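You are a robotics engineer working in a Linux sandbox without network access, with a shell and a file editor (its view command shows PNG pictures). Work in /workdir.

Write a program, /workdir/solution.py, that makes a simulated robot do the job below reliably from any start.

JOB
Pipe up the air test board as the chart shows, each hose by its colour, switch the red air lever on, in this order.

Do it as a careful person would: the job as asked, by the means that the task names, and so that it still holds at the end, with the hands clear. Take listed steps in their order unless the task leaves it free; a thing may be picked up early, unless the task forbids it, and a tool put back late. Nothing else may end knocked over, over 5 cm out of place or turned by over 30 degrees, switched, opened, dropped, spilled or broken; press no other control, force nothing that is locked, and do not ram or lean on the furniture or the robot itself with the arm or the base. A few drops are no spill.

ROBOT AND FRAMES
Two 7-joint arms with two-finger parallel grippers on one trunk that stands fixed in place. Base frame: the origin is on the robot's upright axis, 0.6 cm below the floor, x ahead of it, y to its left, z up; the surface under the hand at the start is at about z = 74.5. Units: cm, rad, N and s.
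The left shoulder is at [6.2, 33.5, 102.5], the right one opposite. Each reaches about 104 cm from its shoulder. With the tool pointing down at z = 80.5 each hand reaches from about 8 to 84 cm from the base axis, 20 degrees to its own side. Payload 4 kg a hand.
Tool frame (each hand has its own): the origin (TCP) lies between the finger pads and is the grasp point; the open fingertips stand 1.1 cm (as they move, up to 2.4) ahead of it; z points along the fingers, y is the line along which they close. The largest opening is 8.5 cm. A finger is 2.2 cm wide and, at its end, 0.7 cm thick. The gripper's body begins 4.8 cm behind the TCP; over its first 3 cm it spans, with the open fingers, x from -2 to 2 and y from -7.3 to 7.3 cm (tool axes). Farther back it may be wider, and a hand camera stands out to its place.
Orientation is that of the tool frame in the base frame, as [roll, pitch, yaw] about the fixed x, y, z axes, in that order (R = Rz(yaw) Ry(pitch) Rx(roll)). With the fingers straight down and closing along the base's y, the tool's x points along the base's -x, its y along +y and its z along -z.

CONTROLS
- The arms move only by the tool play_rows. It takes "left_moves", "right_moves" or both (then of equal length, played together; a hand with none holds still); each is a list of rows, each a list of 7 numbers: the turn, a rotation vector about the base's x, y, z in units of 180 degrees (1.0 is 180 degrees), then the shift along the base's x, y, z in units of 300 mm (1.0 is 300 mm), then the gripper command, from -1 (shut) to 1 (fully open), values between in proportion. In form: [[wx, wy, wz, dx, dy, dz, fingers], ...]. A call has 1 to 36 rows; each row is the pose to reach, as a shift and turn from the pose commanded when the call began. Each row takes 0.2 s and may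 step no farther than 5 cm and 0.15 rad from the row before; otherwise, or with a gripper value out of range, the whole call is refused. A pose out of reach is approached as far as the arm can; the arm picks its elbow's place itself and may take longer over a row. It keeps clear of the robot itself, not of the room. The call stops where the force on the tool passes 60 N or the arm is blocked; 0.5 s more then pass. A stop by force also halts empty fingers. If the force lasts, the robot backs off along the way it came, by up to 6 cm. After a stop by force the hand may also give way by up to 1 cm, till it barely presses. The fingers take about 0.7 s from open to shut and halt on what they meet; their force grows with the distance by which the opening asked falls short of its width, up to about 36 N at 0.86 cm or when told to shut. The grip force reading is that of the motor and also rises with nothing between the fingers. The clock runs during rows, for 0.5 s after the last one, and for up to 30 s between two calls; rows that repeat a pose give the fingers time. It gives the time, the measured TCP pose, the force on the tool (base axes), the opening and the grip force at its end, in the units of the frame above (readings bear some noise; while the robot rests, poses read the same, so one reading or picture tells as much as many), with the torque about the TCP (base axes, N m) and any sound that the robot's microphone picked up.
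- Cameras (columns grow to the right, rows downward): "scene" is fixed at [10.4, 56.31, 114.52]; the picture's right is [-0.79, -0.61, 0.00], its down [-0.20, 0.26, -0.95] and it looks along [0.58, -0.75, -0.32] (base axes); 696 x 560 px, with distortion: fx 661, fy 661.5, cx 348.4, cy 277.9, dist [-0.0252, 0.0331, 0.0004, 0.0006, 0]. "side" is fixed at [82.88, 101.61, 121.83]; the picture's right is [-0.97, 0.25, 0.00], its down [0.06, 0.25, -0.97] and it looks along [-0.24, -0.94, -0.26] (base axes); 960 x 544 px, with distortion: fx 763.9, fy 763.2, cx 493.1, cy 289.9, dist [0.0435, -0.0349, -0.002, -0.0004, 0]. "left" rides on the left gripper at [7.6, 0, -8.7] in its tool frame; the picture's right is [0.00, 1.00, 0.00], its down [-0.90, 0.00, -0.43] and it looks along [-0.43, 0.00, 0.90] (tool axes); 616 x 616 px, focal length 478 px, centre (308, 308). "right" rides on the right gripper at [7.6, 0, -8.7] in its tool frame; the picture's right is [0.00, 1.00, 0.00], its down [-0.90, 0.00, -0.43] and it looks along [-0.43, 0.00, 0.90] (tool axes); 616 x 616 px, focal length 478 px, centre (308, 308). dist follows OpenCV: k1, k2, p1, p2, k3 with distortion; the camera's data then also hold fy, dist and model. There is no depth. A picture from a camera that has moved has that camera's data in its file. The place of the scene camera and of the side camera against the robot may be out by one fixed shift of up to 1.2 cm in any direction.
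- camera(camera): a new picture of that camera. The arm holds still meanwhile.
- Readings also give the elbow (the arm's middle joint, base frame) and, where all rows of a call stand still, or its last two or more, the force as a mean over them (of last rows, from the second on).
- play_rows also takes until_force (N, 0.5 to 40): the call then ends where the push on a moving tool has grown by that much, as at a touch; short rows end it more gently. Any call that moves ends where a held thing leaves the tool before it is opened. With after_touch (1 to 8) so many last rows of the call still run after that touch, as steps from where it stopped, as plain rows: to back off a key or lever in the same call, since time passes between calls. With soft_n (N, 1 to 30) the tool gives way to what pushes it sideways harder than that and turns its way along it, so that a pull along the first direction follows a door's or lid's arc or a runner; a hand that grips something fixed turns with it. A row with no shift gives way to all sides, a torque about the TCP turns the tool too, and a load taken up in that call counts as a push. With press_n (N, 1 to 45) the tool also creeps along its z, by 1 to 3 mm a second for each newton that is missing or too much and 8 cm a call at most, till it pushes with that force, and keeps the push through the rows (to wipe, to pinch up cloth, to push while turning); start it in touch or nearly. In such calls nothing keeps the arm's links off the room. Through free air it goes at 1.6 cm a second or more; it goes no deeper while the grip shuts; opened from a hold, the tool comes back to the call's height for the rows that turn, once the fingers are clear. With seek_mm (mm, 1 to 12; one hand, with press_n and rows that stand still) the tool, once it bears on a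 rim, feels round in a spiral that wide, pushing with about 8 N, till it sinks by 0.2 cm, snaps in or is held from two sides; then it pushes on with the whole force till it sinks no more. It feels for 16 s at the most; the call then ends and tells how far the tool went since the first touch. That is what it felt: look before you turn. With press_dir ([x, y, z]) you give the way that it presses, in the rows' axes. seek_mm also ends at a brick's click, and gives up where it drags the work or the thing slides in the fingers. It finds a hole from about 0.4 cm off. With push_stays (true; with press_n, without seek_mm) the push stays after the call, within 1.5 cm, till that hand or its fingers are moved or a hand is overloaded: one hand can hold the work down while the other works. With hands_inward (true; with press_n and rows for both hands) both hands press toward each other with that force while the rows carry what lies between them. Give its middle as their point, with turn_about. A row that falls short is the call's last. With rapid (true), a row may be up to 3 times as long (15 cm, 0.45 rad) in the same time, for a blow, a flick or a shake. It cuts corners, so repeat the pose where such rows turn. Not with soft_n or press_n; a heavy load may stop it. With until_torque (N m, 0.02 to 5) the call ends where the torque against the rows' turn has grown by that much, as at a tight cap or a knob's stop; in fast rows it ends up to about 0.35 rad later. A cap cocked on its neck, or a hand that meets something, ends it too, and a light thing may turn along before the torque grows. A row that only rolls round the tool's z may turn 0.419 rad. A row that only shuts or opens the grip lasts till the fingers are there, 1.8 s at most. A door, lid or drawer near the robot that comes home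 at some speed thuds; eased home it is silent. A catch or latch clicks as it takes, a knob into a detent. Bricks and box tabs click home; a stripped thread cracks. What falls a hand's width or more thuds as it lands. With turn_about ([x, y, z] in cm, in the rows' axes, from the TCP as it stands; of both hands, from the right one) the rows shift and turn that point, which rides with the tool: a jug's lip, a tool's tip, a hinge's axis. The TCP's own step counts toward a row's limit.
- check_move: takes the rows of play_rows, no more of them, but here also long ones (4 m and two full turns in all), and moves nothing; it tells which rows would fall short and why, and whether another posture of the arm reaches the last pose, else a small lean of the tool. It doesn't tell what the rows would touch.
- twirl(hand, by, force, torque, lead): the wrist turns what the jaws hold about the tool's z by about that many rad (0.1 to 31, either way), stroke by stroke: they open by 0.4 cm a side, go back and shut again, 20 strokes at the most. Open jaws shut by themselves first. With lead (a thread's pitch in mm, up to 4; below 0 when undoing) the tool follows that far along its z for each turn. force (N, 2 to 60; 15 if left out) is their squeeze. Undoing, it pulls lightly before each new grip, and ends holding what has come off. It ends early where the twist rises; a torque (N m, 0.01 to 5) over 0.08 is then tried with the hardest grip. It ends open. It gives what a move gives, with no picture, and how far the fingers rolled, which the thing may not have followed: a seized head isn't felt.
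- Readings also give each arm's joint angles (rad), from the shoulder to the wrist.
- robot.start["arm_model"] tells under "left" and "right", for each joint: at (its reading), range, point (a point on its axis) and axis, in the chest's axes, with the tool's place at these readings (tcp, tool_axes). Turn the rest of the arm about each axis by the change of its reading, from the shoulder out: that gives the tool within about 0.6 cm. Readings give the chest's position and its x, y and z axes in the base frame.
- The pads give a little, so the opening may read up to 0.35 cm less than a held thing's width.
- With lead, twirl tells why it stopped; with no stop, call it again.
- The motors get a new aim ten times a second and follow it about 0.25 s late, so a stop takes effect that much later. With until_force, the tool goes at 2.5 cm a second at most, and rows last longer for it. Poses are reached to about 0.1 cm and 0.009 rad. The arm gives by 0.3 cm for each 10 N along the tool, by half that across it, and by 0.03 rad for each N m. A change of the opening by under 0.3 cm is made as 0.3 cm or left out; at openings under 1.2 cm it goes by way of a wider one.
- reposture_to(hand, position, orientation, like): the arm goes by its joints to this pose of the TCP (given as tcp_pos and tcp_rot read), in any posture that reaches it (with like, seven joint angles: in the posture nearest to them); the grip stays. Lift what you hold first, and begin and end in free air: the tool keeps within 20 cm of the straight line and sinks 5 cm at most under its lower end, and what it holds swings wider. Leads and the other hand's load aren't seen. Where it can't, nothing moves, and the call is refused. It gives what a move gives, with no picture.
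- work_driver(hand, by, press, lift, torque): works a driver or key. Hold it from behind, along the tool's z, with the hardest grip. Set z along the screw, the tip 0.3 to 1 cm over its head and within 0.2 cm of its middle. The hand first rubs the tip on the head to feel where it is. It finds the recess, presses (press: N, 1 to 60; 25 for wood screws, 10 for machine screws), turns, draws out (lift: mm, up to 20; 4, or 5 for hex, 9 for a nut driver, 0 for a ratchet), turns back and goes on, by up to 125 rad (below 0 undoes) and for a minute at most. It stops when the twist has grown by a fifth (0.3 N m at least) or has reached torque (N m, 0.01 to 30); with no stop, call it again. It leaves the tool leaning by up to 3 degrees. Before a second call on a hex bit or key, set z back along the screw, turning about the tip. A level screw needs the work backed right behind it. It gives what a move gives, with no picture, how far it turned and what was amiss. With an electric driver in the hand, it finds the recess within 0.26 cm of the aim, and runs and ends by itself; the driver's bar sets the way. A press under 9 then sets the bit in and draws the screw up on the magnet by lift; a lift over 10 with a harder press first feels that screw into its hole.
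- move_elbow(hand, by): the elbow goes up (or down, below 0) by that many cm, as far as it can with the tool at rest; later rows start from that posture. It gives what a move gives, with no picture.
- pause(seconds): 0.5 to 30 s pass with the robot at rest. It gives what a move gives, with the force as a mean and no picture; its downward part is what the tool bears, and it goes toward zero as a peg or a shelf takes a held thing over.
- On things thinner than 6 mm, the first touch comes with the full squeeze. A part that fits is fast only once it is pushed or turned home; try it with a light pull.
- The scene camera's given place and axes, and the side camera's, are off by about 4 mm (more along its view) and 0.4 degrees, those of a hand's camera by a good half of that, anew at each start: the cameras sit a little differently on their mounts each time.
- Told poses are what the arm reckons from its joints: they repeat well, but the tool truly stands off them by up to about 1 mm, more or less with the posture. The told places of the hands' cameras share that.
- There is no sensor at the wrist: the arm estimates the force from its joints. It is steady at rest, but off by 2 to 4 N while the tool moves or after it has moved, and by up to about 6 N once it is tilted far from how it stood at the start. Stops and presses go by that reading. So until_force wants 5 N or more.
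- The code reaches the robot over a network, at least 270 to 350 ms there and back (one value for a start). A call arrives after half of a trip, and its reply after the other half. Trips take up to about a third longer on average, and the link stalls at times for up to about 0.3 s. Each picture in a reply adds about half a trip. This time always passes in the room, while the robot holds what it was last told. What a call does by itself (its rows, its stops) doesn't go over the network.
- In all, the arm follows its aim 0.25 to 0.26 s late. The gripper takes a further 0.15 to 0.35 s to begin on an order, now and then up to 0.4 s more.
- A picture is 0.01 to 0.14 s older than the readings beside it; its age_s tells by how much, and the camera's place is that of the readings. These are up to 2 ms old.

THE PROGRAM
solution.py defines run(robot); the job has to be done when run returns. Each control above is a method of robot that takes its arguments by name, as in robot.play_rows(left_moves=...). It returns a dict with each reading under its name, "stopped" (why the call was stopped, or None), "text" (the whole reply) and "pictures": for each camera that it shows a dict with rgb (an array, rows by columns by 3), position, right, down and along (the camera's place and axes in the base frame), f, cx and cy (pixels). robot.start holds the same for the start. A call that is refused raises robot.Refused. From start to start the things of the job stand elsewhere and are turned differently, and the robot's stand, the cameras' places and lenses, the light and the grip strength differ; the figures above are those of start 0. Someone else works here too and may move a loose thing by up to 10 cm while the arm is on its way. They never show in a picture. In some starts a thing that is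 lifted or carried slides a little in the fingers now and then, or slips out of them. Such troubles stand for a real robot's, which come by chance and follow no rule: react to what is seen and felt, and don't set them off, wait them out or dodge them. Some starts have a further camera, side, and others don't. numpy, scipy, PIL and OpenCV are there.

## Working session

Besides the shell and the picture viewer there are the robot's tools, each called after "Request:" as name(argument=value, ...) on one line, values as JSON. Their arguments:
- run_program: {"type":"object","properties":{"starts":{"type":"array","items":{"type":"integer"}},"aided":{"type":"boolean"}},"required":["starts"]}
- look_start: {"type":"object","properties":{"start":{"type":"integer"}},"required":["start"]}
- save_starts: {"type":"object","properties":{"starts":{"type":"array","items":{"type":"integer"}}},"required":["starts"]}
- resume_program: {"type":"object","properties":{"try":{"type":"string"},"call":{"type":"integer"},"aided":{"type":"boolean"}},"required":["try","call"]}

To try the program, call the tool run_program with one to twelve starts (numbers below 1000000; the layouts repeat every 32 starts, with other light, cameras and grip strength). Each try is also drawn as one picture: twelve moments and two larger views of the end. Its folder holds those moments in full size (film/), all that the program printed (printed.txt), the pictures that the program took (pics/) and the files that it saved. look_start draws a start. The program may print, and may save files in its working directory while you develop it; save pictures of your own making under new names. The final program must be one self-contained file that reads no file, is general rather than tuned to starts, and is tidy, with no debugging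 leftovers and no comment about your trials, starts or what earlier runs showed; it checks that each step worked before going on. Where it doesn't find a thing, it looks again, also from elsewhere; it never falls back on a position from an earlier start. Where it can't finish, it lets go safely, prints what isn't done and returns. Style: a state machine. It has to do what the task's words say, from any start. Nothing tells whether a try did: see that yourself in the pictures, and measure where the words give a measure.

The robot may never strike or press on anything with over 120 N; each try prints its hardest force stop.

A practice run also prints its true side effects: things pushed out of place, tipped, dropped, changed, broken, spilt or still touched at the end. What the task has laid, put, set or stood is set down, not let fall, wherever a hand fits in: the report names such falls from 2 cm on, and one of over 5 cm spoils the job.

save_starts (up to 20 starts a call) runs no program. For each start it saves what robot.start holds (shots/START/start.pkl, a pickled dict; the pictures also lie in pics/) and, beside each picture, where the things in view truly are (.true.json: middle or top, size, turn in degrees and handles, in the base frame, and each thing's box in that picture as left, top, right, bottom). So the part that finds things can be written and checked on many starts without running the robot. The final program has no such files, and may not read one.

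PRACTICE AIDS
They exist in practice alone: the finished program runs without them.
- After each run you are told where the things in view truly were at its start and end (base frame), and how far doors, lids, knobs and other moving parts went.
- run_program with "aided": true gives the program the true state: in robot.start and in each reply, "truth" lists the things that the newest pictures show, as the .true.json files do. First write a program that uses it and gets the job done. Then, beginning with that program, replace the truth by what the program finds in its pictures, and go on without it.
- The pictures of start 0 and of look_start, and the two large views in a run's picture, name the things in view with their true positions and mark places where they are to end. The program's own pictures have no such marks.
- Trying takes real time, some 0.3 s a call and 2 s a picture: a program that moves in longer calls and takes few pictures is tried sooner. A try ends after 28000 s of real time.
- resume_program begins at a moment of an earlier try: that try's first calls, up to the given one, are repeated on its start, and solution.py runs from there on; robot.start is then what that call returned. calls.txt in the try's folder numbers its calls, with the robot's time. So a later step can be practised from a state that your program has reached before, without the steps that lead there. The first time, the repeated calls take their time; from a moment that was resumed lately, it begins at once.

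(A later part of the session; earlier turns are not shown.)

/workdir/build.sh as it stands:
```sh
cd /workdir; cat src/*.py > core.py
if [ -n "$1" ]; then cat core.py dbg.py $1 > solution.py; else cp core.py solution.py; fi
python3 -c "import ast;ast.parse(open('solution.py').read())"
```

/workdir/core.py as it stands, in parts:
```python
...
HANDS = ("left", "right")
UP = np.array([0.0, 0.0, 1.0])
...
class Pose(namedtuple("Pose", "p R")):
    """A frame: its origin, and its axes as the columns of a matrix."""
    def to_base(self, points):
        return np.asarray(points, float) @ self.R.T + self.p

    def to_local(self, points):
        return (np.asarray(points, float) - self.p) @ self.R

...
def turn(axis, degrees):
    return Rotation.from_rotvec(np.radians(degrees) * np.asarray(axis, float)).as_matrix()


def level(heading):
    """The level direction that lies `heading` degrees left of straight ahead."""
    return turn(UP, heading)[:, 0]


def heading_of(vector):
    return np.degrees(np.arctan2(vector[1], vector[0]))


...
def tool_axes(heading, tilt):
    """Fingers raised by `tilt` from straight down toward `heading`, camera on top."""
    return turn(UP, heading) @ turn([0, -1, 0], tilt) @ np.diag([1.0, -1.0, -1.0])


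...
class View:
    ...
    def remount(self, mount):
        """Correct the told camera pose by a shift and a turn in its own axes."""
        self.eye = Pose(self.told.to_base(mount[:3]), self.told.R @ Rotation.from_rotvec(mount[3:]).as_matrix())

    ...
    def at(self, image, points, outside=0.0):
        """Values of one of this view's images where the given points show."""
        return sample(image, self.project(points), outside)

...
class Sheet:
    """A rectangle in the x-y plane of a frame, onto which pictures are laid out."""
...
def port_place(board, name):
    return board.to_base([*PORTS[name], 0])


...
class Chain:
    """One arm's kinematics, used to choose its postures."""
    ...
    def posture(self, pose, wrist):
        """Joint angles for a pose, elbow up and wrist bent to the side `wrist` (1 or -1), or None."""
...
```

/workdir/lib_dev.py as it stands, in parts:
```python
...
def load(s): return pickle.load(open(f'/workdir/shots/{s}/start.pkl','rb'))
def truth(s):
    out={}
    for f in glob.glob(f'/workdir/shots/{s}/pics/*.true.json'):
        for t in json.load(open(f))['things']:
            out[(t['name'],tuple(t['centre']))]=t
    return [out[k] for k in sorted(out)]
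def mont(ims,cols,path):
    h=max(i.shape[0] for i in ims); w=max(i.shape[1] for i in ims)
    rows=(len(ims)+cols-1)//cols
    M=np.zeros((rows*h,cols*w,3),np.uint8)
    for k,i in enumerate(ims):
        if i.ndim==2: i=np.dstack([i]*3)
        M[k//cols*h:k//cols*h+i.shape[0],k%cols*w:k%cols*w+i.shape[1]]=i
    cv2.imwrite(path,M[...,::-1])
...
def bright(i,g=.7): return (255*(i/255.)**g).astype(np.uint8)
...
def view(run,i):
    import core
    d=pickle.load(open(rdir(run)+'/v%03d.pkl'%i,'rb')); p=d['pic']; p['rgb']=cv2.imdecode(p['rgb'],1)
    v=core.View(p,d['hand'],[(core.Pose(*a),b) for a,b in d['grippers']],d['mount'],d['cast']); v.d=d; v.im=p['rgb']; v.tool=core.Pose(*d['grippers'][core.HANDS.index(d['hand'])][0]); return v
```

```bash
cd /workdir && cat e1.py; echo ------; cat e2.py; echo ------; cat e3.py; ls runs
```

```text
GT=57; GZ=1.2; GA=-1.05
def grasp(plug,ahead):
    f=square_to(ahead,plug.axis); s,c=np.sin(np.radians(GT)),np.cos(np.radians(GT))
    z=c*plug.axis+s*f; x=-s*plug.axis+c*f
    return Pose(plug.middle+GA*plug.axis-GZ*z,np.column_stack([x,np.cross(z,x),z]))
def take(rig,hand,col,exp,ahead,wrist):
    g=grasp(exp,ahead); V=[]
    for k,(dy,back) in enumerate(((-5,12),(5,12))):
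        R=turn(exp.axis,dy*3)
        p=Pose(exp.middle+R@(g.to_base([-3,0,-back])-exp.middle),R@g.R)
        rig.swing(hand,p,wrist) if k==0 else rig.move(hand,p)
        V.append(rig.look(hand))
    t=time.process_time(); pl=find_free_plug(V,col,exp); print('free',pl,exp,tplugs(rig,col),time.process_time()-t)
    g=grasp(pl,ahead); rig.grip(hand,3.6); f=square_to(ahead,pl.axis)
    rig.move(hand,g.shifted(-4.5*f)); V.append(rig.look(hand)); pl,sh=fit_plug(V,col,pl); print(pl,sh)
    g=grasp(pl,ahead); rig.move(hand,g,step=1); V.append(rig.look(hand)); p2,sh=fit_plug(V,col,pl); print(p2,sh)
    rig.settle(hand,g); g=rig.pose(hand); snap(rig,'side')
    rig.grip(hand,0); rig.look(hand); print(tplugs(rig,col))
    return Plug(g.to_local(pl.middle),pl.axis@g.R)
def run(robot):
    rig=Rig(Spy(robot)); col='black'
    rig.move('left',Pose(np.array([42,32,110.]),rig.pose('left').R))
    a=np.array([62,-10,79.1]); rig.swing('right',viewpoint(a,40,20,30)); v=rig.look('right')
    b=spot_board(v,a); print(b); mid=b.to_base([7,-1,0]); V=[]
    for hd,tl,d in((10,30,30),(45,40,28),(80,57,27)):
        rig.swing('right',viewpoint(mid,d,hd,tl)); V.append(rig.look('right'))
    rig.swing('right',viewpoint(b.to_base([32,0,7]),42,heading_of(b.R[:,0])+20,70)); rig.look('right')
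    rig.swing('right',Pose(np.array([42,-50,105.]),tool_axes(0,25)))
    rig.swing('left',Pose(np.array([45,15,105.]),tool_axes(-50,57)),-1); rig.look('left')
    for hd,tl,d in((-70,55,28),(-40,72,28),(-5,57,27)):
        rig.swing('left',viewpoint(mid,d,hd,tl),-1); V.append(rig.look('left'))
    rig.swing('left',viewpoint(b.to_base([32,0,7]),36,heading_of(b.R[:,0]),80),-1); rig.look('left')
    t=time.process_time(); b,rig.mounts=survey_board(V,b); print(b,rig.mounts,time.process_time()-t)
    T=b.p[2]-PORT_HEIGHT
    rig.swing('left',Pose(np.array([42,20,100.]),tool_axes(-70,57)),-1)
    a=b.to_base([4,-30,-PORT_HEIGHT+.7]); rig.swing('right',viewpoint(a,40,0,LOOK_DOWN)); v=rig.look('right')
    P=find_lying_plugs(v,col,a,0*v.clear); print(P,tplugs(rig,col))
    pl=min(P[:2],key=lambda p:p.middle[1]); R=tool_axes(heading_of(-pl.axis),0)
    rig.grip('right',2.8); g=Pose(pl.middle-.5*pl.axis+1.9*UP,R); rig.move('right',g.shifted(5*UP)); v2=rig.look('right')
    pl,sh=fit_plug([v,v2],col,pl); print(pl,sh)
    g=Pose(pl.middle-.5*pl.axis+1.9*UP,R); rig.move('right',g,step=1); rig.grip('right',0)
    S=Pose(np.array([38,-15,T+26]),tool_axes(65,0))
    rig.move('right',g.shifted(23*UP),S)
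    exp=Plug(S.to_base([5.2,-4.6,17.5]),S.R@[-.6,0,.8])
    rig.grip('left',6)
    hl=take(rig,'left',col,exp,turn(-exp.axis,-22.5)@S.R[:,1],-1)
    L=Pose(np.array([35,-10,T+18]),tool_axes(-40,GT))
    rig.follow({'left':[L],'right':[Pose(L.p+14*level(-25)+4*UP,S.R)]}); snap(rig,'side')
    rig.grip('right',6); rig.move('right',rig.pose('right').shifted([0,-3,8]),rig.pose('right').shifted([-4,-16,8])); snap(rig,'side'); print(tplugs(rig,col))
    rig.move('left',Pose(L.p,tool_axes(-40,GT-12))); rig.look('left')
    exp=Plug(L.p+8*level(-20)-7*UP,-UP)
    hr=take(rig,'right',col,exp,level(95),1)
    pickle.dump((tuple(b),rig.mounts,rig.casts,tuple(hl),tuple(hr),robot.start['arm_model']),open('state.pkl','wb'))
    rig.follow({'left':[Pose(np.array([38,-10,T+12]),tool_axes(-45,GT))],'right':[Pose(np.array([42,-19,T+12]),tool_axes(90,GT))]}); rig.look('left'); rig.look('right'); snap(rig,'side')
    print(tplugs(rig,col),rig.pose('left').to_base(hl.middle),rig.pose('right').to_base(hr.middle))
------
MOUNTS={'left':np.array([0.17615, 0.13328, 0.12463, -0.00304, 0.00236, -0.00029]),'right':np.array([0.11274, -0.01925, 0.37522, 0.00047, -0.00313, -0.00061])}
GT=57; GZ=1.2; GA=-1.05
def grasp(plug,ahead):
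    f=square_to(ahead,plug.axis); s,c=np.sin(np.radians(GT)),np.cos(np.radians(GT))
    z=c*plug.axis+s*f; x=-s*plug.axis+c*f
    return Pose(plug.middle+GA*plug.axis-GZ*z,np.column_stack([x,np.cross(z,x),z]))
def take(rig,hand,col,exp,ahead,wrist):
    g=grasp(exp,ahead); V=[]
    for k,hd in enumerate((-105,-75) if hand=='left' else (75,105)):
        p=viewpoint(exp.middle,22,hd,70)
        rig.swing(hand,p,wrist) if k==0 else rig.move(hand,p)
        V.append(rig.look(hand))
    t=time.process_time(); pl=find_free_plug(V,col,exp); print('free',pl,exp,tplugs(rig,col),time.process_time()-t)
    g=grasp(pl,ahead); rig.grip(hand,3.6); f=square_to(ahead,pl.axis)
    rig.move(hand,g.shifted(-4.5*f)); V.append(rig.look(hand)); pl,sh=fit_plug(V,col,pl); print(pl,sh)
    g=grasp(pl,ahead); rig.move(hand,g,step=1); V.append(rig.look(hand)); p2,sh=fit_plug(V,col,pl); print(p2,sh)
    rig.settle(hand,g); g=rig.pose(hand); snap(rig,'side')
    rig.grip(hand,0); rig.look(hand); print(tplugs(rig,col))
    return Plug(g.to_local(pl.middle),pl.axis@g.R)
def run(robot):
    rig=Rig(Spy(robot)); col='black'
    b=Pose(np.array([53.4,-18.01,79.2]),turn(UP,-4.050606621612668)); T=74.55; rig.jaws['right']=-1.
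    rig.mounts=MOUNTS
    S=Pose(np.array([40,-24,T+26]),tool_axes(42,0))
    rig.move('right',S)
    exp=Plug(S.to_base([5.2,-4.6,17.5]),S.R@[-.6,0,.8])
    rig.grip('left',6)
    hl=take(rig,'left',col,exp,turn(-exp.axis,-22.5)@S.R[:,1],-1)
    L=Pose(np.array([35,-18,T+18]),tool_axes(-40,GT))
    rig.follow({'left':[L],'right':[Pose(L.p+14*level(-25)+4*UP,S.R)]}); snap(rig,'side')
    rig.grip('right',6); rig.move('right',rig.pose('right').shifted([0,-3,8]),rig.pose('right').shifted([-4,-16,8])); snap(rig,'side'); print(tplugs(rig,col))
    rig.move('left',Pose(L.p,tool_axes(-40,GT-12))); rig.look('left')
    exp=Plug(L.p+8*level(-20)-7*UP,-UP)
    hr=take(rig,'right',col,exp,level(95),1)
    pickle.dump((tuple(b),rig.mounts,rig.casts,tuple(hl),tuple(hr),robot.start['arm_model']),open('state.pkl','wb'))
    rig.follow({'left':[Pose(np.array([38,-14,T+12]),tool_axes(-45,GT))],'right':[Pose(np.array([42,-23,T+12]),tool_axes(90,GT))]}); rig.look('left'); rig.look('right'); snap(rig,'side')
    print(tplugs(rig,col),rig.pose('left').to_base(hl.middle),rig.pose('right').to_base(hr.middle))
------
MOUNTS={'left':np.array([0.17615, 0.13328, 0.12463, -0.00304, 0.00236, -0.00029]),'right':np.array([0.11274, -0.01925, 0.37522, 0.00047, -0.00313, -0.00061])}
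GT=57; GZ=1.2; GA=-1.05
def grasp(plug,ahead):
    f=square_to(ahead,plug.axis); s,c=np.sin(np.radians(GT)),np.cos(np.radians(GT))
    z=c*plug.axis+s*f; x=-s*plug.axis+c*f
    return Pose(plug.middle+GA*plug.axis-GZ*z,np.column_stack([x,np.cross(z,x),z]))
def take(rig,hand,col,exp,ahead,wrist):
    g=grasp(exp,ahead); V=[]
    for k,hd in enumerate((-105,-75) if hand=='left' else (75,105)):
        p=viewpoint(exp.middle,22,hd,70)
        rig.swing(hand,p,wrist) if k==0 else rig.move(hand,p)
        V.append(rig.look(hand))
    t=time.process_time(); pl=find_free_plug(V,col,exp); print('free',pl,exp,tplugs(rig,col),time.process_time()-t)
    g=grasp(pl,ahead); rig.grip(hand,3.6); f=square_to(ahead,pl.axis)
    rig.move(hand,g.shifted(-4.5*f)); V.append(rig.look(hand)); pl,sh=fit_plug(V,col,pl); print(pl,sh)
    g=grasp(pl,ahead); rig.move(hand,g,step=1); V.append(rig.look(hand)); p2,sh=fit_plug(V,col,pl); print(p2,sh)
    rig.settle(hand,g); g=rig.pose(hand); snap(rig,'side')
    rig.grip(hand,0); rig.look(hand); print(tplugs(rig,col))
    return Plug(g.to_local(pl.middle),pl.axis@g.R)

HELD={'left':Plug(np.array([-0.9773, 0.0408, 1.7465]),np.array([-0.8423, 0.0003, 0.539])),'right':Plug(np.array([-0.9352, -0.0097, 1.7651]),np.array([-0.841, 0.0003, 0.541]))}
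B=Pose(np.array([53.4, -18.01, 79.2]),np.array([[0.9975, 0.0706, 0.0], [-0.0706, 0.9975, 0.0], [0.0, 0.0, 1.0]]))
def over(hand,pt,hd):
    R=tool_axes(hd,GT); h=HELD[hand]
    return Pose(pt-R@(h.middle+TIP*h.axis),R)
def tip(rig,hand,port):
    h=HELD[hand]; print('     tip',rig.pose(hand).to_base(h.middle+TIP*h.axis)-port_place(B,port),rig.reading[hand+'_wrist_torque'],min(tplugs(rig,'black'),key=lambda t:np.linalg.norm(t[0]-rig.pose(hand).p),default=None))
def run(robot):
    rig=Rig(Spy(robot)); rig.jaws={h:-1. for h in HANDS}; rig.mounts=MOUNTS
    G={'left':over('left',port_place(B,'D'),-25),'right':over('right',port_place(B,'J2'),70)}
    rig.follow({h:[G[h].shifted([-6,0,5]),G[h].shifted([0,0,3])] for h in HANDS})
    hand,port='left','D'
    for off in ([0,0,0],[.15,0,0],[.3,0,0],[-.15,0,0],[-.3,0,0],[0,.15,0],[0,.3,0],[0,-.15,0],[0,-.3,0]):
        print('OFF',off)
        p=G[hand].shifted(np.array(off)+[0,0,.4]); rig.move(hand,rig.pose(hand).shifted(1.2*UP),p,step=.5); tip(rig,hand,port)
        rig.nudge(hand,-1.2*UP,step=.1,until_force=7); tip(rig,hand,port)
    for hand,port in (('left','D'),('right','J2')):
        print('INSERT')
        p=G[hand].shifted([0,0,.4]); rig.move(hand,rig.pose(hand).shifted(1.2*UP),p,step=.5); rig.settle(hand,p); rig.look(hand)
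        rig.nudge(hand,-1.0*UP,step=.1,until_force=10); tip(rig,hand,port)
        for i in range(12):
            rig.nudge(hand,-.2*UP,step=.1); tip(rig,hand,port)
            if rig.force(hand)[2]>45: break
        rig.look(hand)
        for i in range(10):
            rig.nudge(hand,.3*UP,step=.1); tip(rig,hand,port)
            if rig.force(hand)[2]<-3: break
    snap(rig,'side'); snap(rig,'scene')
003_start0
004_start0
005_start0
006_start0
007_start0
008_start0
009_start0
```

```bash
cd /workdir && ls runs/009_start0 runs/009_start0/* runs/008_start0 runs/006_start0 | head -120; nproc; free -g
```

```text
runs/009_start0/calls.txt
runs/009_start0/film.png
runs/009_start0/p067.pkl
runs/009_start0/p068.pkl
runs/009_start0/printed.txt
runs/009_start0/solution.py
runs/009_start0/v000.pkl
runs/009_start0/v001.pkl
runs/009_start0/v002.pkl
runs/009_start0/v003.pkl

runs/006_start0:
calls.txt
film
film.png
pics
printed.txt
solution.py
v000.pkl
v001.pkl
v002.pkl
v003.pkl
v004.pkl
v005.pkl
v006.pkl
v007.pkl
v008.pkl
v009.pkl
v010.pkl
v011.pkl

runs/008_start0:
calls.txt
film
film.png
p014.pkl
p018.pkl
p021.pkl
p034.pkl
p040.pkl
pics
printed.txt
solution.py
state.pkl
v000.pkl
v001.pkl
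v002.pkl
v003.pkl
v004.pkl
v005.pkl
v006.pkl
v007.pkl
v008.pkl
v009.pkl
v010.pkl
v011.pkl
v012.pkl

runs/009_start0:
calls.txt
film
film.png
p067.pkl
p068.pkl
pics
printed.txt
solution.py
v000.pkl
v001.pkl
v002.pkl
v003.pkl

runs/009_start0/film:
00_101s.png
01_115s.png
02_123s.png
03_140s.png
04_159s.png
05_169s.png
06_189s.png
07_199s.png
08_222s.png
09_247s.png
10_260s.png
11_266s.png

runs/009_start0/pics:
114_left.json
114_left.png
129_left.json
129_left.png
141_right.json
141_right.png
156_right.json
156_right.png
165_side.json
165_side.png
166_scene.json
166_scene.png
2
               total        used        free      shared  buff/cache   available
Mem:               3           0           3           0           0           3
Swap:              0           0           0
```

View /workdir/start0/pics/000_scene.png

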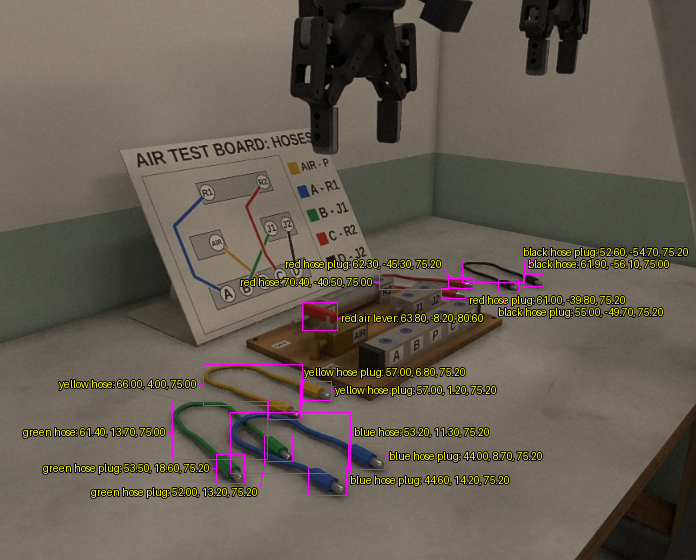

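```bash
cd /workdir && python3 -c "
from lib_dev import *
a=cv2.imread('runs/009_start0/pics/165_side.png')[...,::-1]; b=cv2.imread('runs/009_start0/pics/166_scene.png')[...,::-1]
c=cv2.imread('runs/009_start0/pics/129_left.png')[...,::-1]; d=cv2.imread('runs/009_start0/pics/141_right.png')[...,::-1]
mont([bright(x) for x in (a[:,200:816],b[:,40:656],c,d)],2,'v/a.png')
"; cat runs/009_start0/calls.txt | head -80
```

```text
1 2.8 s play_rows
2 11.8 s reposture_to
3 12.2 s camera
4 14.4 s reposture_to
5 14.7 s camera
6 21.8 s reposture_to
7 22.1 s camera
8 25.2 s reposture_to
9 25.6 s camera
10 31.6 s reposture_to
11 32.0 s camera
12 39.6 s reposture_to
13 52.4 s reposture_to
14 52.7 s camera
15 55.6 s reposture_to
16 55.9 s camera
17 61.7 s reposture_to
18 62.0 s camera
19 67.5 s reposture_to
20 67.8 s camera
21 70.3 s reposture_to
22 70.7 s camera
23 81.8 s reposture_to
24 83.6 s reposture_to
25 84.0 s camera
26 86.6 s play_rows
27 89.6 s play_rows
28 89.9 s camera
29 92.2 s play_rows
30 94.4 s play_rows
31 100.8 s play_rows
32 102.6 s play_rows
33 104.2 s play_rows
34 105.7 s play_rows
35 108.5 s reposture_to
36 108.8 s camera
37 110.9 s play_rows
38 111.2 s camera
39 113.4 s play_rows
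40 115.2 s play_rows
41 115.6 s camera
42 117.6 s play_rows
43 118.0 s camera
44 119.2 s play_rows
45 120.2 s play_rows
46 120.5 s camera
47 122.7 s play_rows
48 123.1 s camera
49 125.7 s play_rows
50 126.0 s camera
51 128.4 s play_rows
52 131.2 s play_rows
53 131.5 s camera
54 132.9 s play_rows
55 133.3 s camera
56 140.1 s reposture_to
57 140.4 s camera
58 142.4 s play_rows
59 142.7 s camera
60 144.9 s play_rows
61 146.5 s play_rows
62 146.8 s camera
63 148.8 s play_rows
64 149.2 s camera
65 150.4 s play_rows
66 150.8 s camera
67 152.7 s play_rows
68 153.0 s camera
69 154.8 s play_rows
70 158.7 s play_rows
71 161.7 s play_rows
72 164.8 s play_rows
73 166.7 s play_rows
74 169.1 s play_rows
75 170.9 s play_rows
76 173.9 s play_rows
77 175.9 s play_rows
78 179.2 s play_rows
79 181.0 s play_rows
80 183.5 s play_rows
```

View /workdir/v/a.png

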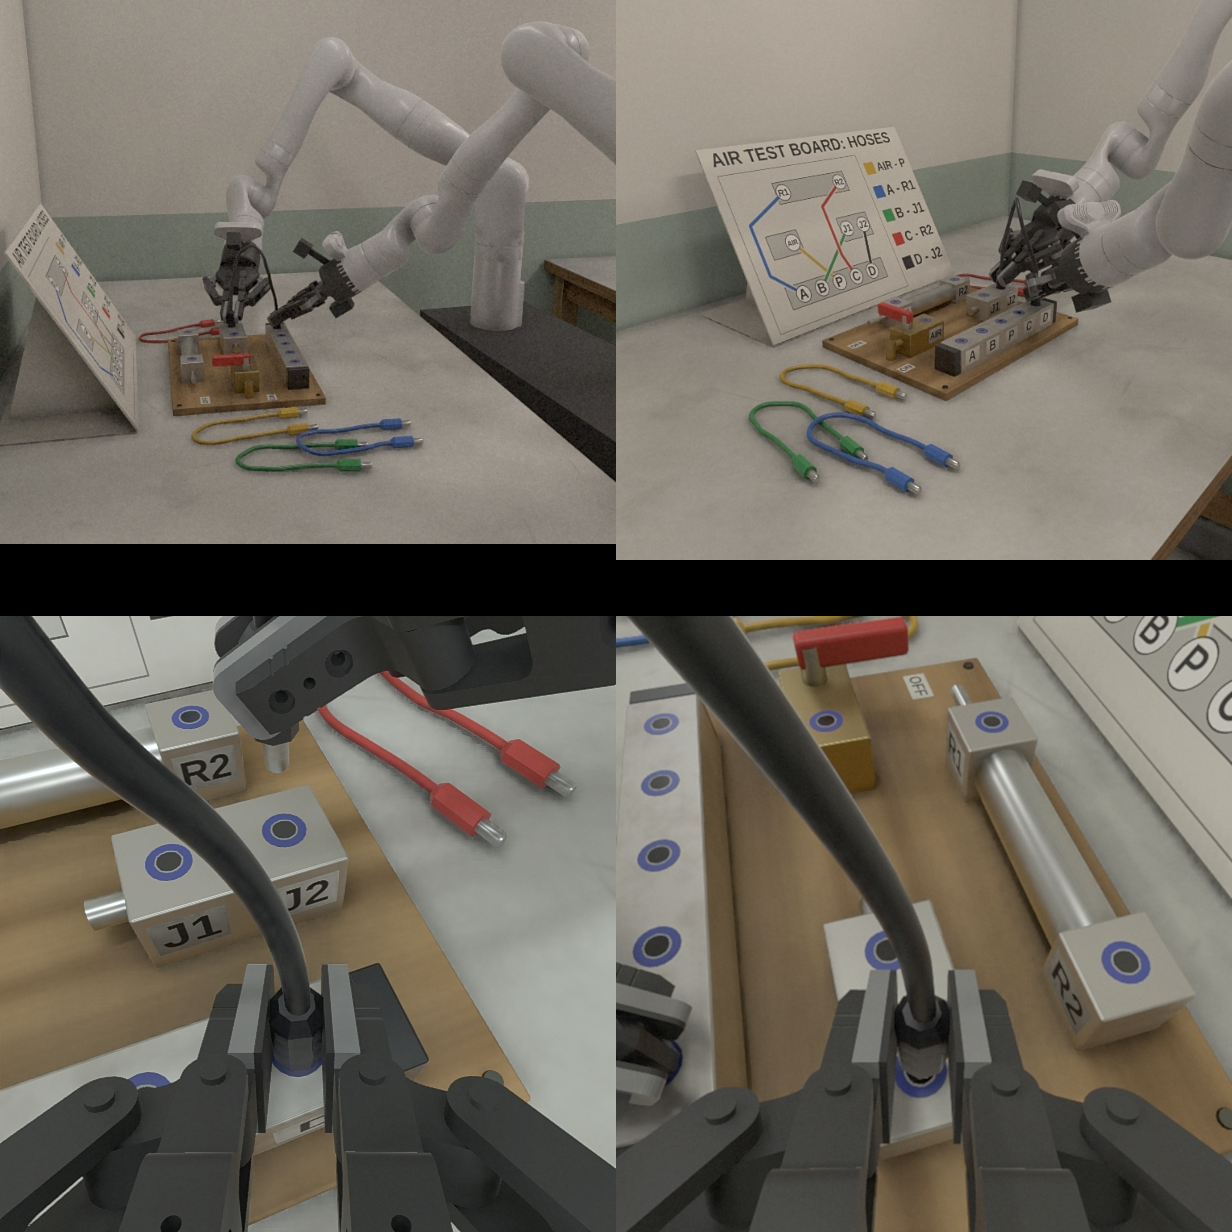

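```bash
cd /workdir && sh build.sh && cat > t1.py <<'E'
from lib_dev import *
from core import *
B=Pose(np.array([53.4, -18.01, 79.25]),np.array([[0.9975, 0.0706, 0.0], [-0.0706, 0.9975, 0.0], [0.0, 0.0, 1.0]]))
M={'left':np.array([0.17615, 0.13328, 0.12463, -0.00304, 0.00236, -0.00029]),'right':np.array([0.11274, -0.01925, 0.37522, 0.00047, -0.00313, -0.00061])}
ims=[]
for i in (4,9):
    v=view(6,i); v.remount(M[v.hand])
    fr=Pose(B.to_base([26,0,-4.6]),B.R@turn([0,-1,0],60))
    s=Sheet(fr,(-2,30),(-23,23),.075)
    im=np.dstack([v.at(v.rgb[...,k],s.points) for k in range(3)]).clip(0,255).astype(np.uint8)[::-1,::-1]
    ims+=[v.im,im]
mont(ims,2,'v/a.png')
E
python3 t1.py
```

```text
(no output)
```

View /workdir/v/a.png

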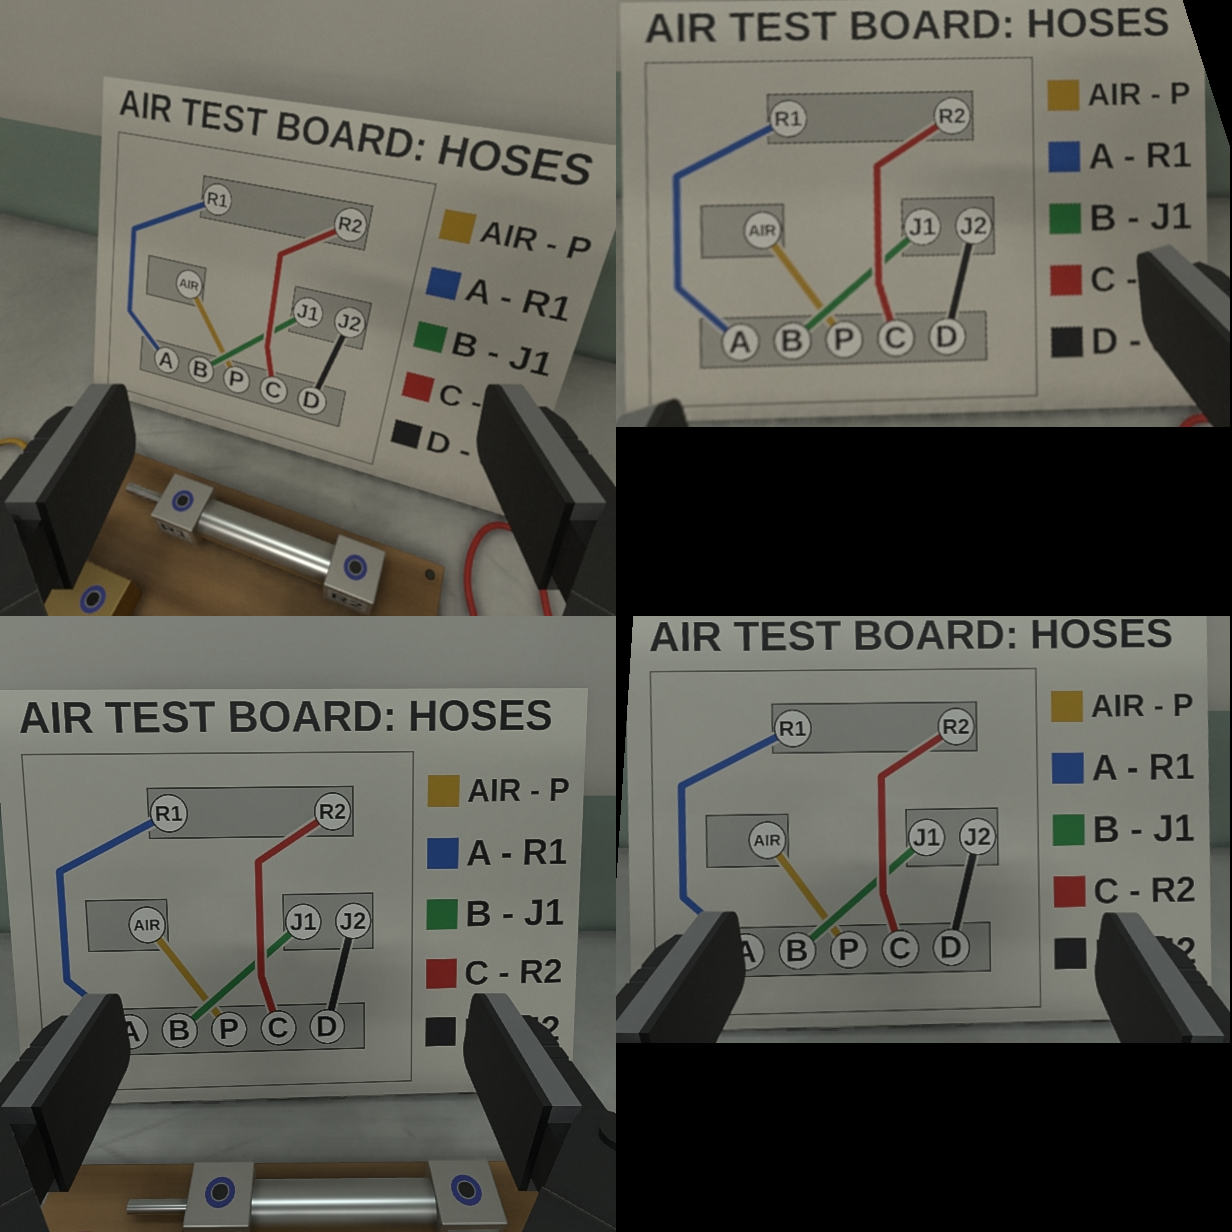

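```bash
cd /workdir
python3 - <<'E'
from lib_dev import *
t=truth(0)
for x in t[:30]:
    if 'lever' in x['name'] or 'black' in x['name']: print(x)
print(load(0)['arm_model']['left']['range'])
E
grep -n "INSERT" -A52 runs/009_start0/printed.txt | grep -v "q \[" | head -60; grep -n "INSERT" -A40 runs/009_start0/printed.txt | grep "q \[" | head -24
```

```text
{'name': 'black hose', 'centre': [61.9, -56.1, 75.0], 'corners': [[67.5, -56.5, 74.9], [56.9, -50.6, 75.2], [54.5, -55.7, 75.2], [64.9, -59.9, 74.9]], 'top_z': 75.3}
{'name': 'black hose plug', 'centre': [52.6, -54.7, 75.2], 'size': [1.5, 1.5, 4.4], 'yaw': -116.0, 'tilt': 90, 'foot_top_z': [74.3, 76.2]}
{'name': 'black hose plug', 'centre': [55.0, -49.7, 75.2], 'size': [1.5, 1.5, 4.4], 'yaw': -116.0, 'tilt': 90, 'foot_top_z': [74.3, 76.2]}
{'name': 'red air lever', 'centre': [63.8, -8.2, 80.6], 'handles': [[65.7, -8.3, 80.8]], 'moves': 'turns', 'axis': [0.0, 0.0, 1.0], 'pivot': [62.1, -8.1, 79.2], 'now': 0.0, 'shut_open': [0.0, 90.0], 'box': [104, 366, 125, 381]}
[[-3.05433, 3.05433], [-2.19911, 2.19911], [-3.05433, 3.05433], [0.03491, 2.53073], [-3.05433, 3.05433], [-2.04204, 2.04204], [-3.05433, 3.05433]]
48:INSERT
50-  #21 view 0 left
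52-     tip [-0.01  0.   -0.26] [0.03, -0.04, 0.0] (array([ 52.7, -26.8,  81. ]), -40.0, 2)
54-     tip [-0.04  0.01 -0.35] [0.18, 0.19, 0.21] (array([ 52.7, -26.8,  80.9]), -40.0, 1)
56-     tip [-0.03  0.01 -0.39] [0.26, 0.17, 0.23] (array([ 52.7, -26.8,  80.9]), -40.0, 1)
58-     tip [-0.04  0.   -0.7 ] [0.27, 0.0, 0.1] (array([ 52.7, -26.8,  80.6]), -40.0, 1)
60-     tip [-0.04 -0.01 -0.72] [0.29, 0.01, 0.13] (array([ 52.7, -26.8,  80.5]), -40.0, 1)
62-     tip [-0.03  0.01 -0.77] [0.38, -0.01, 0.14] (array([ 52.7, -26.8,  80.5]), -40.0, 1)
64-     tip [-0.03  0.   -0.8 ] [0.39, -0.04, 0.16] (array([ 52.7, -26.8,  80.5]), -40.0, 1)
66-     tip [-0.01  0.02 -0.83] [0.41, -0.03, 0.19] (array([ 52.7, -26.8,  80.4]), -40.0, 1)
68-     tip [-0.01  0.01 -0.87] [0.43, -0.02, 0.18] (array([ 52.7, -26.8,  80.4]), -40.0, 1)
70-     tip [-0.   -0.01 -0.92] [0.34, -0.02, 0.13] (array([ 52.7, -26.8,  80.4]), -40.0, 1)
72-     tip [-0.02  0.02 -1.3 ] [0.17, -0.13, -0.15] (array([ 52.7, -26.8,  80. ]), -40.0, 1)
74-     tip [-0.01  0.01 -1.3 ] [0.16, -0.06, -0.05] (array([ 52.7, -26.8,  80. ]), -40.0, 1)
76-     tip [-0.02  0.01 -1.3 ] [0.18, -0.05, -0.07] (array([ 52.7, -26.8,  80. ]), -40.0, 1)
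77-  #35 view 1 left
79-     tip [-0.02  0.01 -1.3 ] [0.09, -0.14, -0.07] (array([ 52.7, -26.8,  80. ]), -40.0, 1)
81-     tip [-0.01  0.01 -1.3 ] [0.07, -0.19, -0.06] (array([ 52.7, -26.8,  80. ]), -40.0, 1)
83-     tip [-0.02  0.02 -1.29] [0.03, -0.16, -0.08] (array([ 52.7, -26.8,  80. ]), -40.0, 1)
85-     tip [-0.02  0.01 -1.29] [0.0, -0.16, -0.1] (array([ 52.7, -26.8,  80. ]), -41.0, 1)
87-     tip [-0.02  0.02 -1.3 ] [-0.05, -0.17, -0.12] (array([ 52.7, -26.8,  80. ]), -41.0, 2)
89-     tip [-0.02  0.02 -1.29] [-0.06, -0.12, -0.13] (array([ 52.7, -26.8,  80. ]), -41.0, 2)
90:INSERT
94-  #45 view 2 right
96-     tip [-0.11  0.04 -0.23] [-0.13, 0.3, 0.31] (array([ 60.5, -29.7,  81. ]), -71.0, 1)
98-     tip [-0.08  0.02 -0.26] [-0.15, 0.3, 0.07] (array([ 60.5, -29.7,  80.9]), -71.0, 0)
100-     tip [-0.11  0.02 -0.57] [-0.29, 0.46, 0.2] (array([ 60.5, -29.7,  80.6]), -71.0, 1)
102-     tip [-0.11  0.   -0.6 ] [-0.24, 0.49, 0.28] (array([ 60.5, -29.7,  80.6]), -71.0, 0)
104-     tip [-0.1   0.01 -0.64] [-0.29, 0.4, 0.2] (array([ 60.5, -29.7,  80.5]), -71.0, 0)
106-     tip [-0.1   0.01 -0.71] [-0.36, 0.39, 0.22] (array([ 60.5, -29.7,  80.5]), -71.0, 0)
108-     tip [-0.11  0.02 -0.72] [-0.33, 0.43, 0.2] (array([ 60.5, -29.7,  80.5]), -71.0, 0)
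110-     tip [-0.1   0.02 -0.83] [-0.27, 0.4, 0.27] (array([ 60.5, -29.7,  80.4]), -71.0, 0)
112-     tip [-0.11  0.01 -0.83] [-0.23, 0.41, 0.25] (array([ 60.5, -29.7,  80.4]), -71.0, 0)
114-     tip [-0.1   0.01 -0.84] [-0.24, 0.38, 0.26] (array([ 60.5, -29.7,  80.3]), -71.0, 0)
116-     tip [-0.11  0.01 -1.21] [-0.19, 0.25, 0.11] (array([ 60.5, -29.7,  80. ]), -71.0, 0)
118-     tip [-0.11  0.02 -1.24] [-0.18, 0.37, 0.12] (array([ 60.5, -29.7,  80. ]), -71.0, 0)
120-     tip [-0.11  0.02 -1.24] [-0.17, 0.37, 0.11] (array([ 60.5, -29.7,  80. ]), -71.0, 0)
121-  #59 view 3 right
123-     tip [-0.11  0.02 -1.24] [-0.13, 0.25, 0.16] (array([ 60.5, -29.7,  80. ]), -71.0, 0)
125-     tip [-0.11  0.02 -1.24] [-0.08, 0.18, 0.16] (array([ 60.5, -29.7,  80. ]), -71.0, 0)
127-     tip [-0.11  0.02 -1.24] [-0.1, 0.12, 0.13] (array([ 60.5, -29.7,  80. ]), -71.0, 0)
129-     tip [-0.11  0.02 -1.25] [-0.1, 0.12, 0.1] (array([ 60.5, -29.7,  80. ]), -71.0, 0)
131-     tip [-0.11  0.02 -1.24] [-0.16, 0.06, 0.11] (array([ 60.5, -29.7,  80. ]), -71.0, 0)
133-     tip [-0.11  0.01 -1.24] [-0.19, 0.09, 0.08] (array([ 60.5, -29.7,  80. ]), -71.0, 1)
135-     tip [-0.11  0.02 -1.24] [-0.26, 0.14, 0.09] (array([ 60.5, -29.7,  80. ]), -71.0, 1)
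49-  #20 play t204 l [51.94, -26.36, 83.54] F [-1.2, 0.1, 0.0] op 1.45 q [ 1.19  0.98  0.1   1.54 -1.23 -0.55  0.69] 
51-  #22 play t207 l [51.94, -26.38, 82.91] F [-0.7, 0.7, 3.3] op 1.45 q [ 1.19  0.99  0.09  1.54 -1.21 -0.56  0.66] 
53-  #23 play t208 l [51.92, -26.37, 82.82] F [-1.7, 0.4, 6.8] op 1.45 q [ 1.19  0.99  0.09  1.54 -1.21 -0.56  0.66] 
55-  #24 play t210 l [51.92, -26.37, 82.78] F [-2.5, 0.4, 8.3] op 1.45 q [ 1.19  0.99  0.09  1.54 -1.21 -0.56  0.65] 
57-  #25 play t211 l [51.91, -26.38, 82.47] F [-1.4, 1.6, 7.1] op 1.45 q [ 1.19  1.    0.09  1.54 -1.2  -0.56  0.65] 
59-  #26 play t212 l [51.9, -26.38, 82.45] F [-2.2, 2.5, 9.1] op 1.45 q [ 1.19  1.    0.09  1.54 -1.2  -0.57  0.64] 
61-  #27 play t213 l [51.91, -26.37, 82.4] F [-2.8, 3.0, 11.5] op 1.45 q [ 1.19  1.    0.09  1.54 -1.19 -0.57  0.64] 
63-  #28 play t214 l [51.91, -26.37, 82.37] F [-3.4, 3.4, 12.6] op 1.45 q [ 1.19  1.    0.09  1.54 -1.19 -0.57  0.63] 
65-  #29 play t216 l [51.92, -26.35, 82.33] F [-4.3, 4.4, 15.1] op 1.45 q [ 1.19  1.01  0.09  1.54 -1.19 -0.57  0.63] 
67-  #30 play t217 l [51.91, -26.35, 82.29] F [-5.0, 5.1, 16.6] op 1.45 q [ 1.19  1.01  0.09  1.54 -1.19 -0.58  0.62] 
69-  #31 play t218 l [51.92, -26.37, 82.24] F [-5.5, 6.4, 18.5] op 1.45 q [ 1.19  1.01  0.09  1.54 -1.18 -0.58  0.62] 
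71-  #32 play t219 l [51.91, -26.33, 81.86] F [-6.1, 8.5, 16.1] op 1.45 q [ 1.19  1.02  0.09  1.54 -1.17 -0.58  0.6 ] {'heard': 'snap'}
73-  #33 play t220 l [51.91, -26.33, 81.86] F [-6.4, 8.7, 18.3] op 1.45 q [ 1.19  1.02  0.09  1.54 -1.17 -0.58  0.6 ] 
75-  #34 play t222 l [51.9, -26.32, 81.86] F [-7.5, 10.0, 20.7] op 1.45 q [ 1.19  1.02  0.09  1.54 -1.16 -0.59  0.59] 
78-  #36 play t224 l [51.9, -26.32, 81.86] F [-6.2, 8.6, 17.2] op 1.45 q [ 1.19  1.02  0.09  1.54 -1.16 -0.59  0.59] 
80-  #37 play t225 l [51.91, -26.33, 81.86] F [-5.1, 7.0, 13.6] op 1.45 q [ 1.19  1.02  0.09  1.54 -1.16 -0.58  0.59] 
82-  #38 play t226 l [51.92, -26.33, 81.87] F [-3.6, 5.6, 10.1] op 1.45 q [ 1.19  1.02  0.09  1.54 -1.17 -0.58  0.6 ] 
84-  #39 play t228 l [51.92, -26.34, 81.87] F [-2.4, 4.1, 6.6] op 1.45 q [ 1.19  1.01  0.09  1.54 -1.17 -0.58  0.61] 
86-  #40 play t229 l [51.93, -26.34, 81.87] F [-1.2, 2.6, 3.0] op 1.45 q [ 1.19  1.01  0.09  1.54 -1.18 -0.57  0.61] 
88-  #41 play t231 l [51.95, -26.35, 81.88] F [0.3, 0.9, -4.4] op 1.45 q [ 1.19  1.01  0.09  1.54 -1.19 -0.56  0.62] 
91-  #42 play t234 r [60.23, -30.61, 83.51] F [-1.7, -1.8, 2.5] op 1.48 q [-0.63  0.97 -0.29  1.65 -0.98  0.96  2.43] 
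92-  #43 play t235 r [60.31, -30.7, 83.55] F [-2.0, -1.3, 2.0] op 1.48 q [-0.63  0.97 -0.29  1.64 -0.98  0.96  2.42] 
93-  #44 play t236 r [60.25, -30.61, 83.63] F [-1.9, -2.2, 1.0] op 1.48 q [-0.63  0.97 -0.28  1.64 -0.97  0.97  2.42] 
95-  #46 play t240 r [60.18, -30.62, 82.92] F [-3.5, -3.8, 8.9] op 1.48 q [-0.63  0.99 -0.29  1.63 -0.97  0.97  2.43] 
```

```bash
cd /workdir && cat >> lib_dev.py <<'E'

def true_board(things):
    import core
    l=[t for t in things if 'lever' in t['name']][0]; pv=np.array(l['pivot']); yaw=core.heading_of(np.array(l['handles'][0])-pv)-l['now']
    R=core.turn(core.UP,yaw); return core.Pose(pv-R@[8,10.5,0],R)
E
cat > t1.py <<'E'
from lib_dev import *
from core import *
P=[]
for s in range(32):
    t=truth(s); b=true_board(t); st=load(s); ch={h:Chain(st,h) for h in HANDS}; yaw=heading_of(b.R[:,0])
    P+=[b.to_local(x['centre']) for x in t if 'plug' in x['name']]
    out='%2d P(%.0f,%.0f) %+3.0f'%(s,*b.p[:2],yaw)
    for n in ('R1','AIR','R2','J2'):
        ok=[h for h in range(40,121,10) if ch['right'].posture(Pose(port_place(b,n)+2.5*UP-level(h+yaw),tool_axes(h+yaw,57)),1) is not None]
        out+=' %s %s'%(n,(min(ok),max(ok)) if ok else None)
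    for n in ('A','B','D'):
        out+=' %s '%n+''.join('x' if ch['left'].posture(Pose(port_place(b,n)+2.5*UP-level(h+yaw),tool_axes(h+yaw,57)),-1) is not None and ch['left'].posture(Pose(port_place(b,n)+7*UP-7*level(h+yaw),tool_axes(h+yaw,57)),-1) is not None else '.' for h in range(-70,31,10))
    print(out)
P=np.array(P); L=P[P[:,1]>0]; R=P[P[:,1]<0]
print(L.min(0),L.max(0),R.min(0),R.max(0))
E
python3 t1.py
```

```text
 0 P(54,-18)  -3 R1 (40, 110) AIR (40, 120) R2 (40, 100) J2 (40, 120) A xxxxxxxxxxx B xxxxxxxxxxx D xxxxxxxxxx.
 1 P(51,-13)  -2 R1 (40, 110) AIR (40, 120) R2 (40, 110) J2 (40, 120) A xxx..xxxxxx B xxxxxxxxxxx D xxxxxxxxxxx
 2 P(63,-5) +10 R1 (40, 80) AIR (40, 90) R2 (40, 70) J2 (40, 90) A xxxxxxxxxxx B xxxxxxxxxxx D xxxxxxxxxx.
 3 P(54,-1)  -2 R1 (40, 100) AIR (40, 120) R2 (40, 110) J2 (40, 120) A xxx....xxxx B xxx...xxxxx D xxxxxxxxxxx
 4 P(58,-31) -11 R1 (40, 100) AIR (40, 120) R2 (40, 90) J2 (40, 110) A xxxxxxxxxxx B xxxxxxxxxx. D xxxxxxxx...
 5 P(57,-8)  -5 R1 (40, 100) AIR (40, 120) R2 (40, 100) J2 (40, 120) A xxxxxxxxxxx B xxxxxxxxxxx D xxxxxxxxxxx
 6 P(53,-14)  -2 R1 (40, 110) AIR (40, 120) R2 (40, 110) J2 (40, 120) A xxxxxxxxxxx B xxxxxxxxxxx D xxxxxxxxxxx
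 7 P(53,-6)  -3 R1 (40, 110) AIR (40, 120) R2 (40, 110) J2 (40, 120) A xxx...xxxxx B xxx..xxxxxx D xxxxxxxxxxx
 8 P(55,-0)  -3 R1 (40, 100) AIR (40, 120) R2 (40, 110) J2 (40, 120) A xxx....xxxx B xxx...xxxxx D xxxxxxxxxxx
 9 P(62,-6)  +8 R1 (40, 80) AIR (40, 100) R2 (40, 80) J2 (40, 90) A xxxxxxxxxxx B xxxxxxxxxxx D xxxxxxxxxx.
10 P(56,-10)  +3 R1 (40, 100) AIR (40, 120) R2 (40, 90) J2 (40, 110) A xxxxxxxxxxx B xxxxxxxxxxx D xxxxxxxxxx.
11 P(60,6) +11 R1 (40, 80) AIR (40, 90) R2 (40, 80) J2 (40, 90) A xx.....xxxx B xxx...xxxxx D xxxxxxxxxxx
12 P(54,-9)  -2 R1 (40, 110) AIR (40, 120) R2 (40, 100) J2 (40, 120) A xxx..xxxxxx B xxxxxxxxxxx D xxxxxxxxxxx
13 P(56,-12)  -5 R1 (40, 100) AIR (40, 120) R2 (40, 100) J2 (40, 120) A xxxxxxxxxxx B xxxxxxxxxxx D xxxxxxxxxxx
14 P(61,0)  -9 R1 (40, 100) AIR (40, 110) R2 (40, 100) J2 (40, 120) A xxxxxxxxxxx B xxxxxxxxxxx D xxxxxxxxxxx
15 P(56,3)  +3 R1 (40, 90) AIR (40, 110) R2 (40, 100) J2 (40, 120) A xxx....xxxx B xxx...xxxxx D xxxxxxxxxxx
16 P(56,5)  +0 R1 (40, 100) AIR (40, 110) R2 (40, 100) J2 (40, 120) A xxx.....xxx B xxx....xxxx D xxxxxxxxxxx
17 P(53,-4)  +0 R1 (40, 110) AIR (40, 120) R2 (40, 110) J2 (40, 120) A xx.....xxxx B xx....xxxxx D xxxxxxxxxxx
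18 P(59,-9) -11 R1 (40, 100) AIR (40, 120) R2 (40, 110) J2 (40, 120) A xxxxxxxxxxx B xxxxxxxxxxx D xxxxxxxxxxx
19 P(52,-3)  +0 R1 (40, 110) AIR (40, 120) R2 (40, 110) J2 (40, 120) A xx.....xxxx B xx....xxxxx D xxxxxxxxxxx
20 P(56,-16)  -2 R1 (40, 100) AIR (40, 120) R2 (40, 100) J2 (40, 110) A xxxxxxxxxxx B xxxxxxxxxxx D xxxxxxxxxx.
21 P(56,-12)  +2 R1 (40, 100) AIR (40, 120) R2 (40, 100) J2 (40, 110) A xxxxxxxxxxx B xxxxxxxxxxx D xxxxxxxxxx.
22 P(62,-11)  +7 R1 (40, 80) AIR (40, 100) R2 (40, 80) J2 (40, 90) A xxxxxxxxxxx B xxxxxxxxxxx D xxxxxxxxxx.
23 P(57,-14) -10 R1 (40, 110) AIR (40, 120) R2 (40, 110) J2 (40, 120) A xxxxxxxxxxx B xxxxxxxxxxx D xxxxxxxxxxx
24 P(59,2)  +3 R1 (40, 90) AIR (40, 100) R2 (40, 90) J2 (40, 110) A xxx...xxxxx B xxxx.xxxxxx D xxxxxxxxxxx
25 P(63,-4) +11 R1 (40, 80) AIR (40, 90) R2 (40, 70) J2 (40, 90) A xxxxxxxxxxx B xxxxxxxxxxx D xxxxxxxxxx.
26 P(61,-4)  +6 R1 (40, 80) AIR (40, 100) R2 (40, 80) J2 (40, 100) A xxxxxxxxxxx B xxxxxxxxxxx D xxxxxxxxxxx
27 P(53,-12)  +3 R1 (40, 100) AIR (40, 120) R2 (40, 100) J2 (40, 120) A xx..xxxxxxx B xxxxxxxxxxx D xxxxxxxxxx.
28 P(54,-7)  -2 R1 (40, 110) AIR (40, 120) R2 (40, 110) J2 (40, 120) A xxx...xxxxx B xxxxxxxxxxx D xxxxxxxxxxx
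29 P(58,-5)  -3 R1 (40, 100) AIR (40, 120) R2 (40, 100) J2 (40, 120) A xxxxxxxxxxx B xxxxxxxxxxx D xxxxxxxxxxx
30 P(63,4) -10 R1 (40, 90) AIR (40, 110) R2 (40, 100) J2 (40, 120) A xxxxxxxxxxx B xxxxxxxxxxx D xxxxxxxxxxx
31 P(60,-6)  +5 R1 (40, 90) AIR (40, 110) R2 (40, 90) J2 (40, 100) A xxxxxxxxxxx B xxxxxxxxxxx D xxxxxxxxxxx
[-15.63   6.51  -4.  ] [14.37 49.64 -3.6 ] [-15.49 -39.84  -4.  ] [12.2  -8.78 -3.8 ]
```

```bash
cd /workdir && cat > t1.py <<'E'
from lib_dev import *
from core import *
ims=[]
C=dict(black=(0,0,0),red=(220,0,0),blue=(0,0,255),green=(0,150,0),yellow=(220,170,0))
for s in range(32):
    t=truth(s); b=true_board(t); im=np.full((170,290,3),255,np.uint8)
    px=lambda p:(int(135-2.2*p[1]),int(165-2.2*(p[0]-22)))
    cv2.polylines(im,[np.array([px(b.to_base([x,y,0])) for x,y in((-3.4,16),(19.4,16),(19.4,-16),(-3.4,-16))])],True,(150,100,50)); cv2.line(im,px(b.to_base([26,20,0])),px(b.to_base([26,-20,0])),(0,0,0))
    cv2.line(im,px([25,70]),px([25,-70]),(180,180,180)); cv2.putText(im,str(s),(3,14),0,.5,(0,0,0)); cv2.rectangle(im,(0,0),(289,169),(200,200,200))
    for x in t:
        c=C[x['name'].split()[0]]
        if 'plug' in x['name']:
            a=level(x['yaw']-90); m=np.array(x['centre']); cv2.line(im,px(m+2.2*a),px(m-2.2*a),c,3); cv2.line(im,px(m),px(m-13*a),c,1,cv2.LINE_AA)
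    ims.append(im)
mont(ims,5,'v/a.png')
E
python3 t1.py
```

```text
(no output)
```

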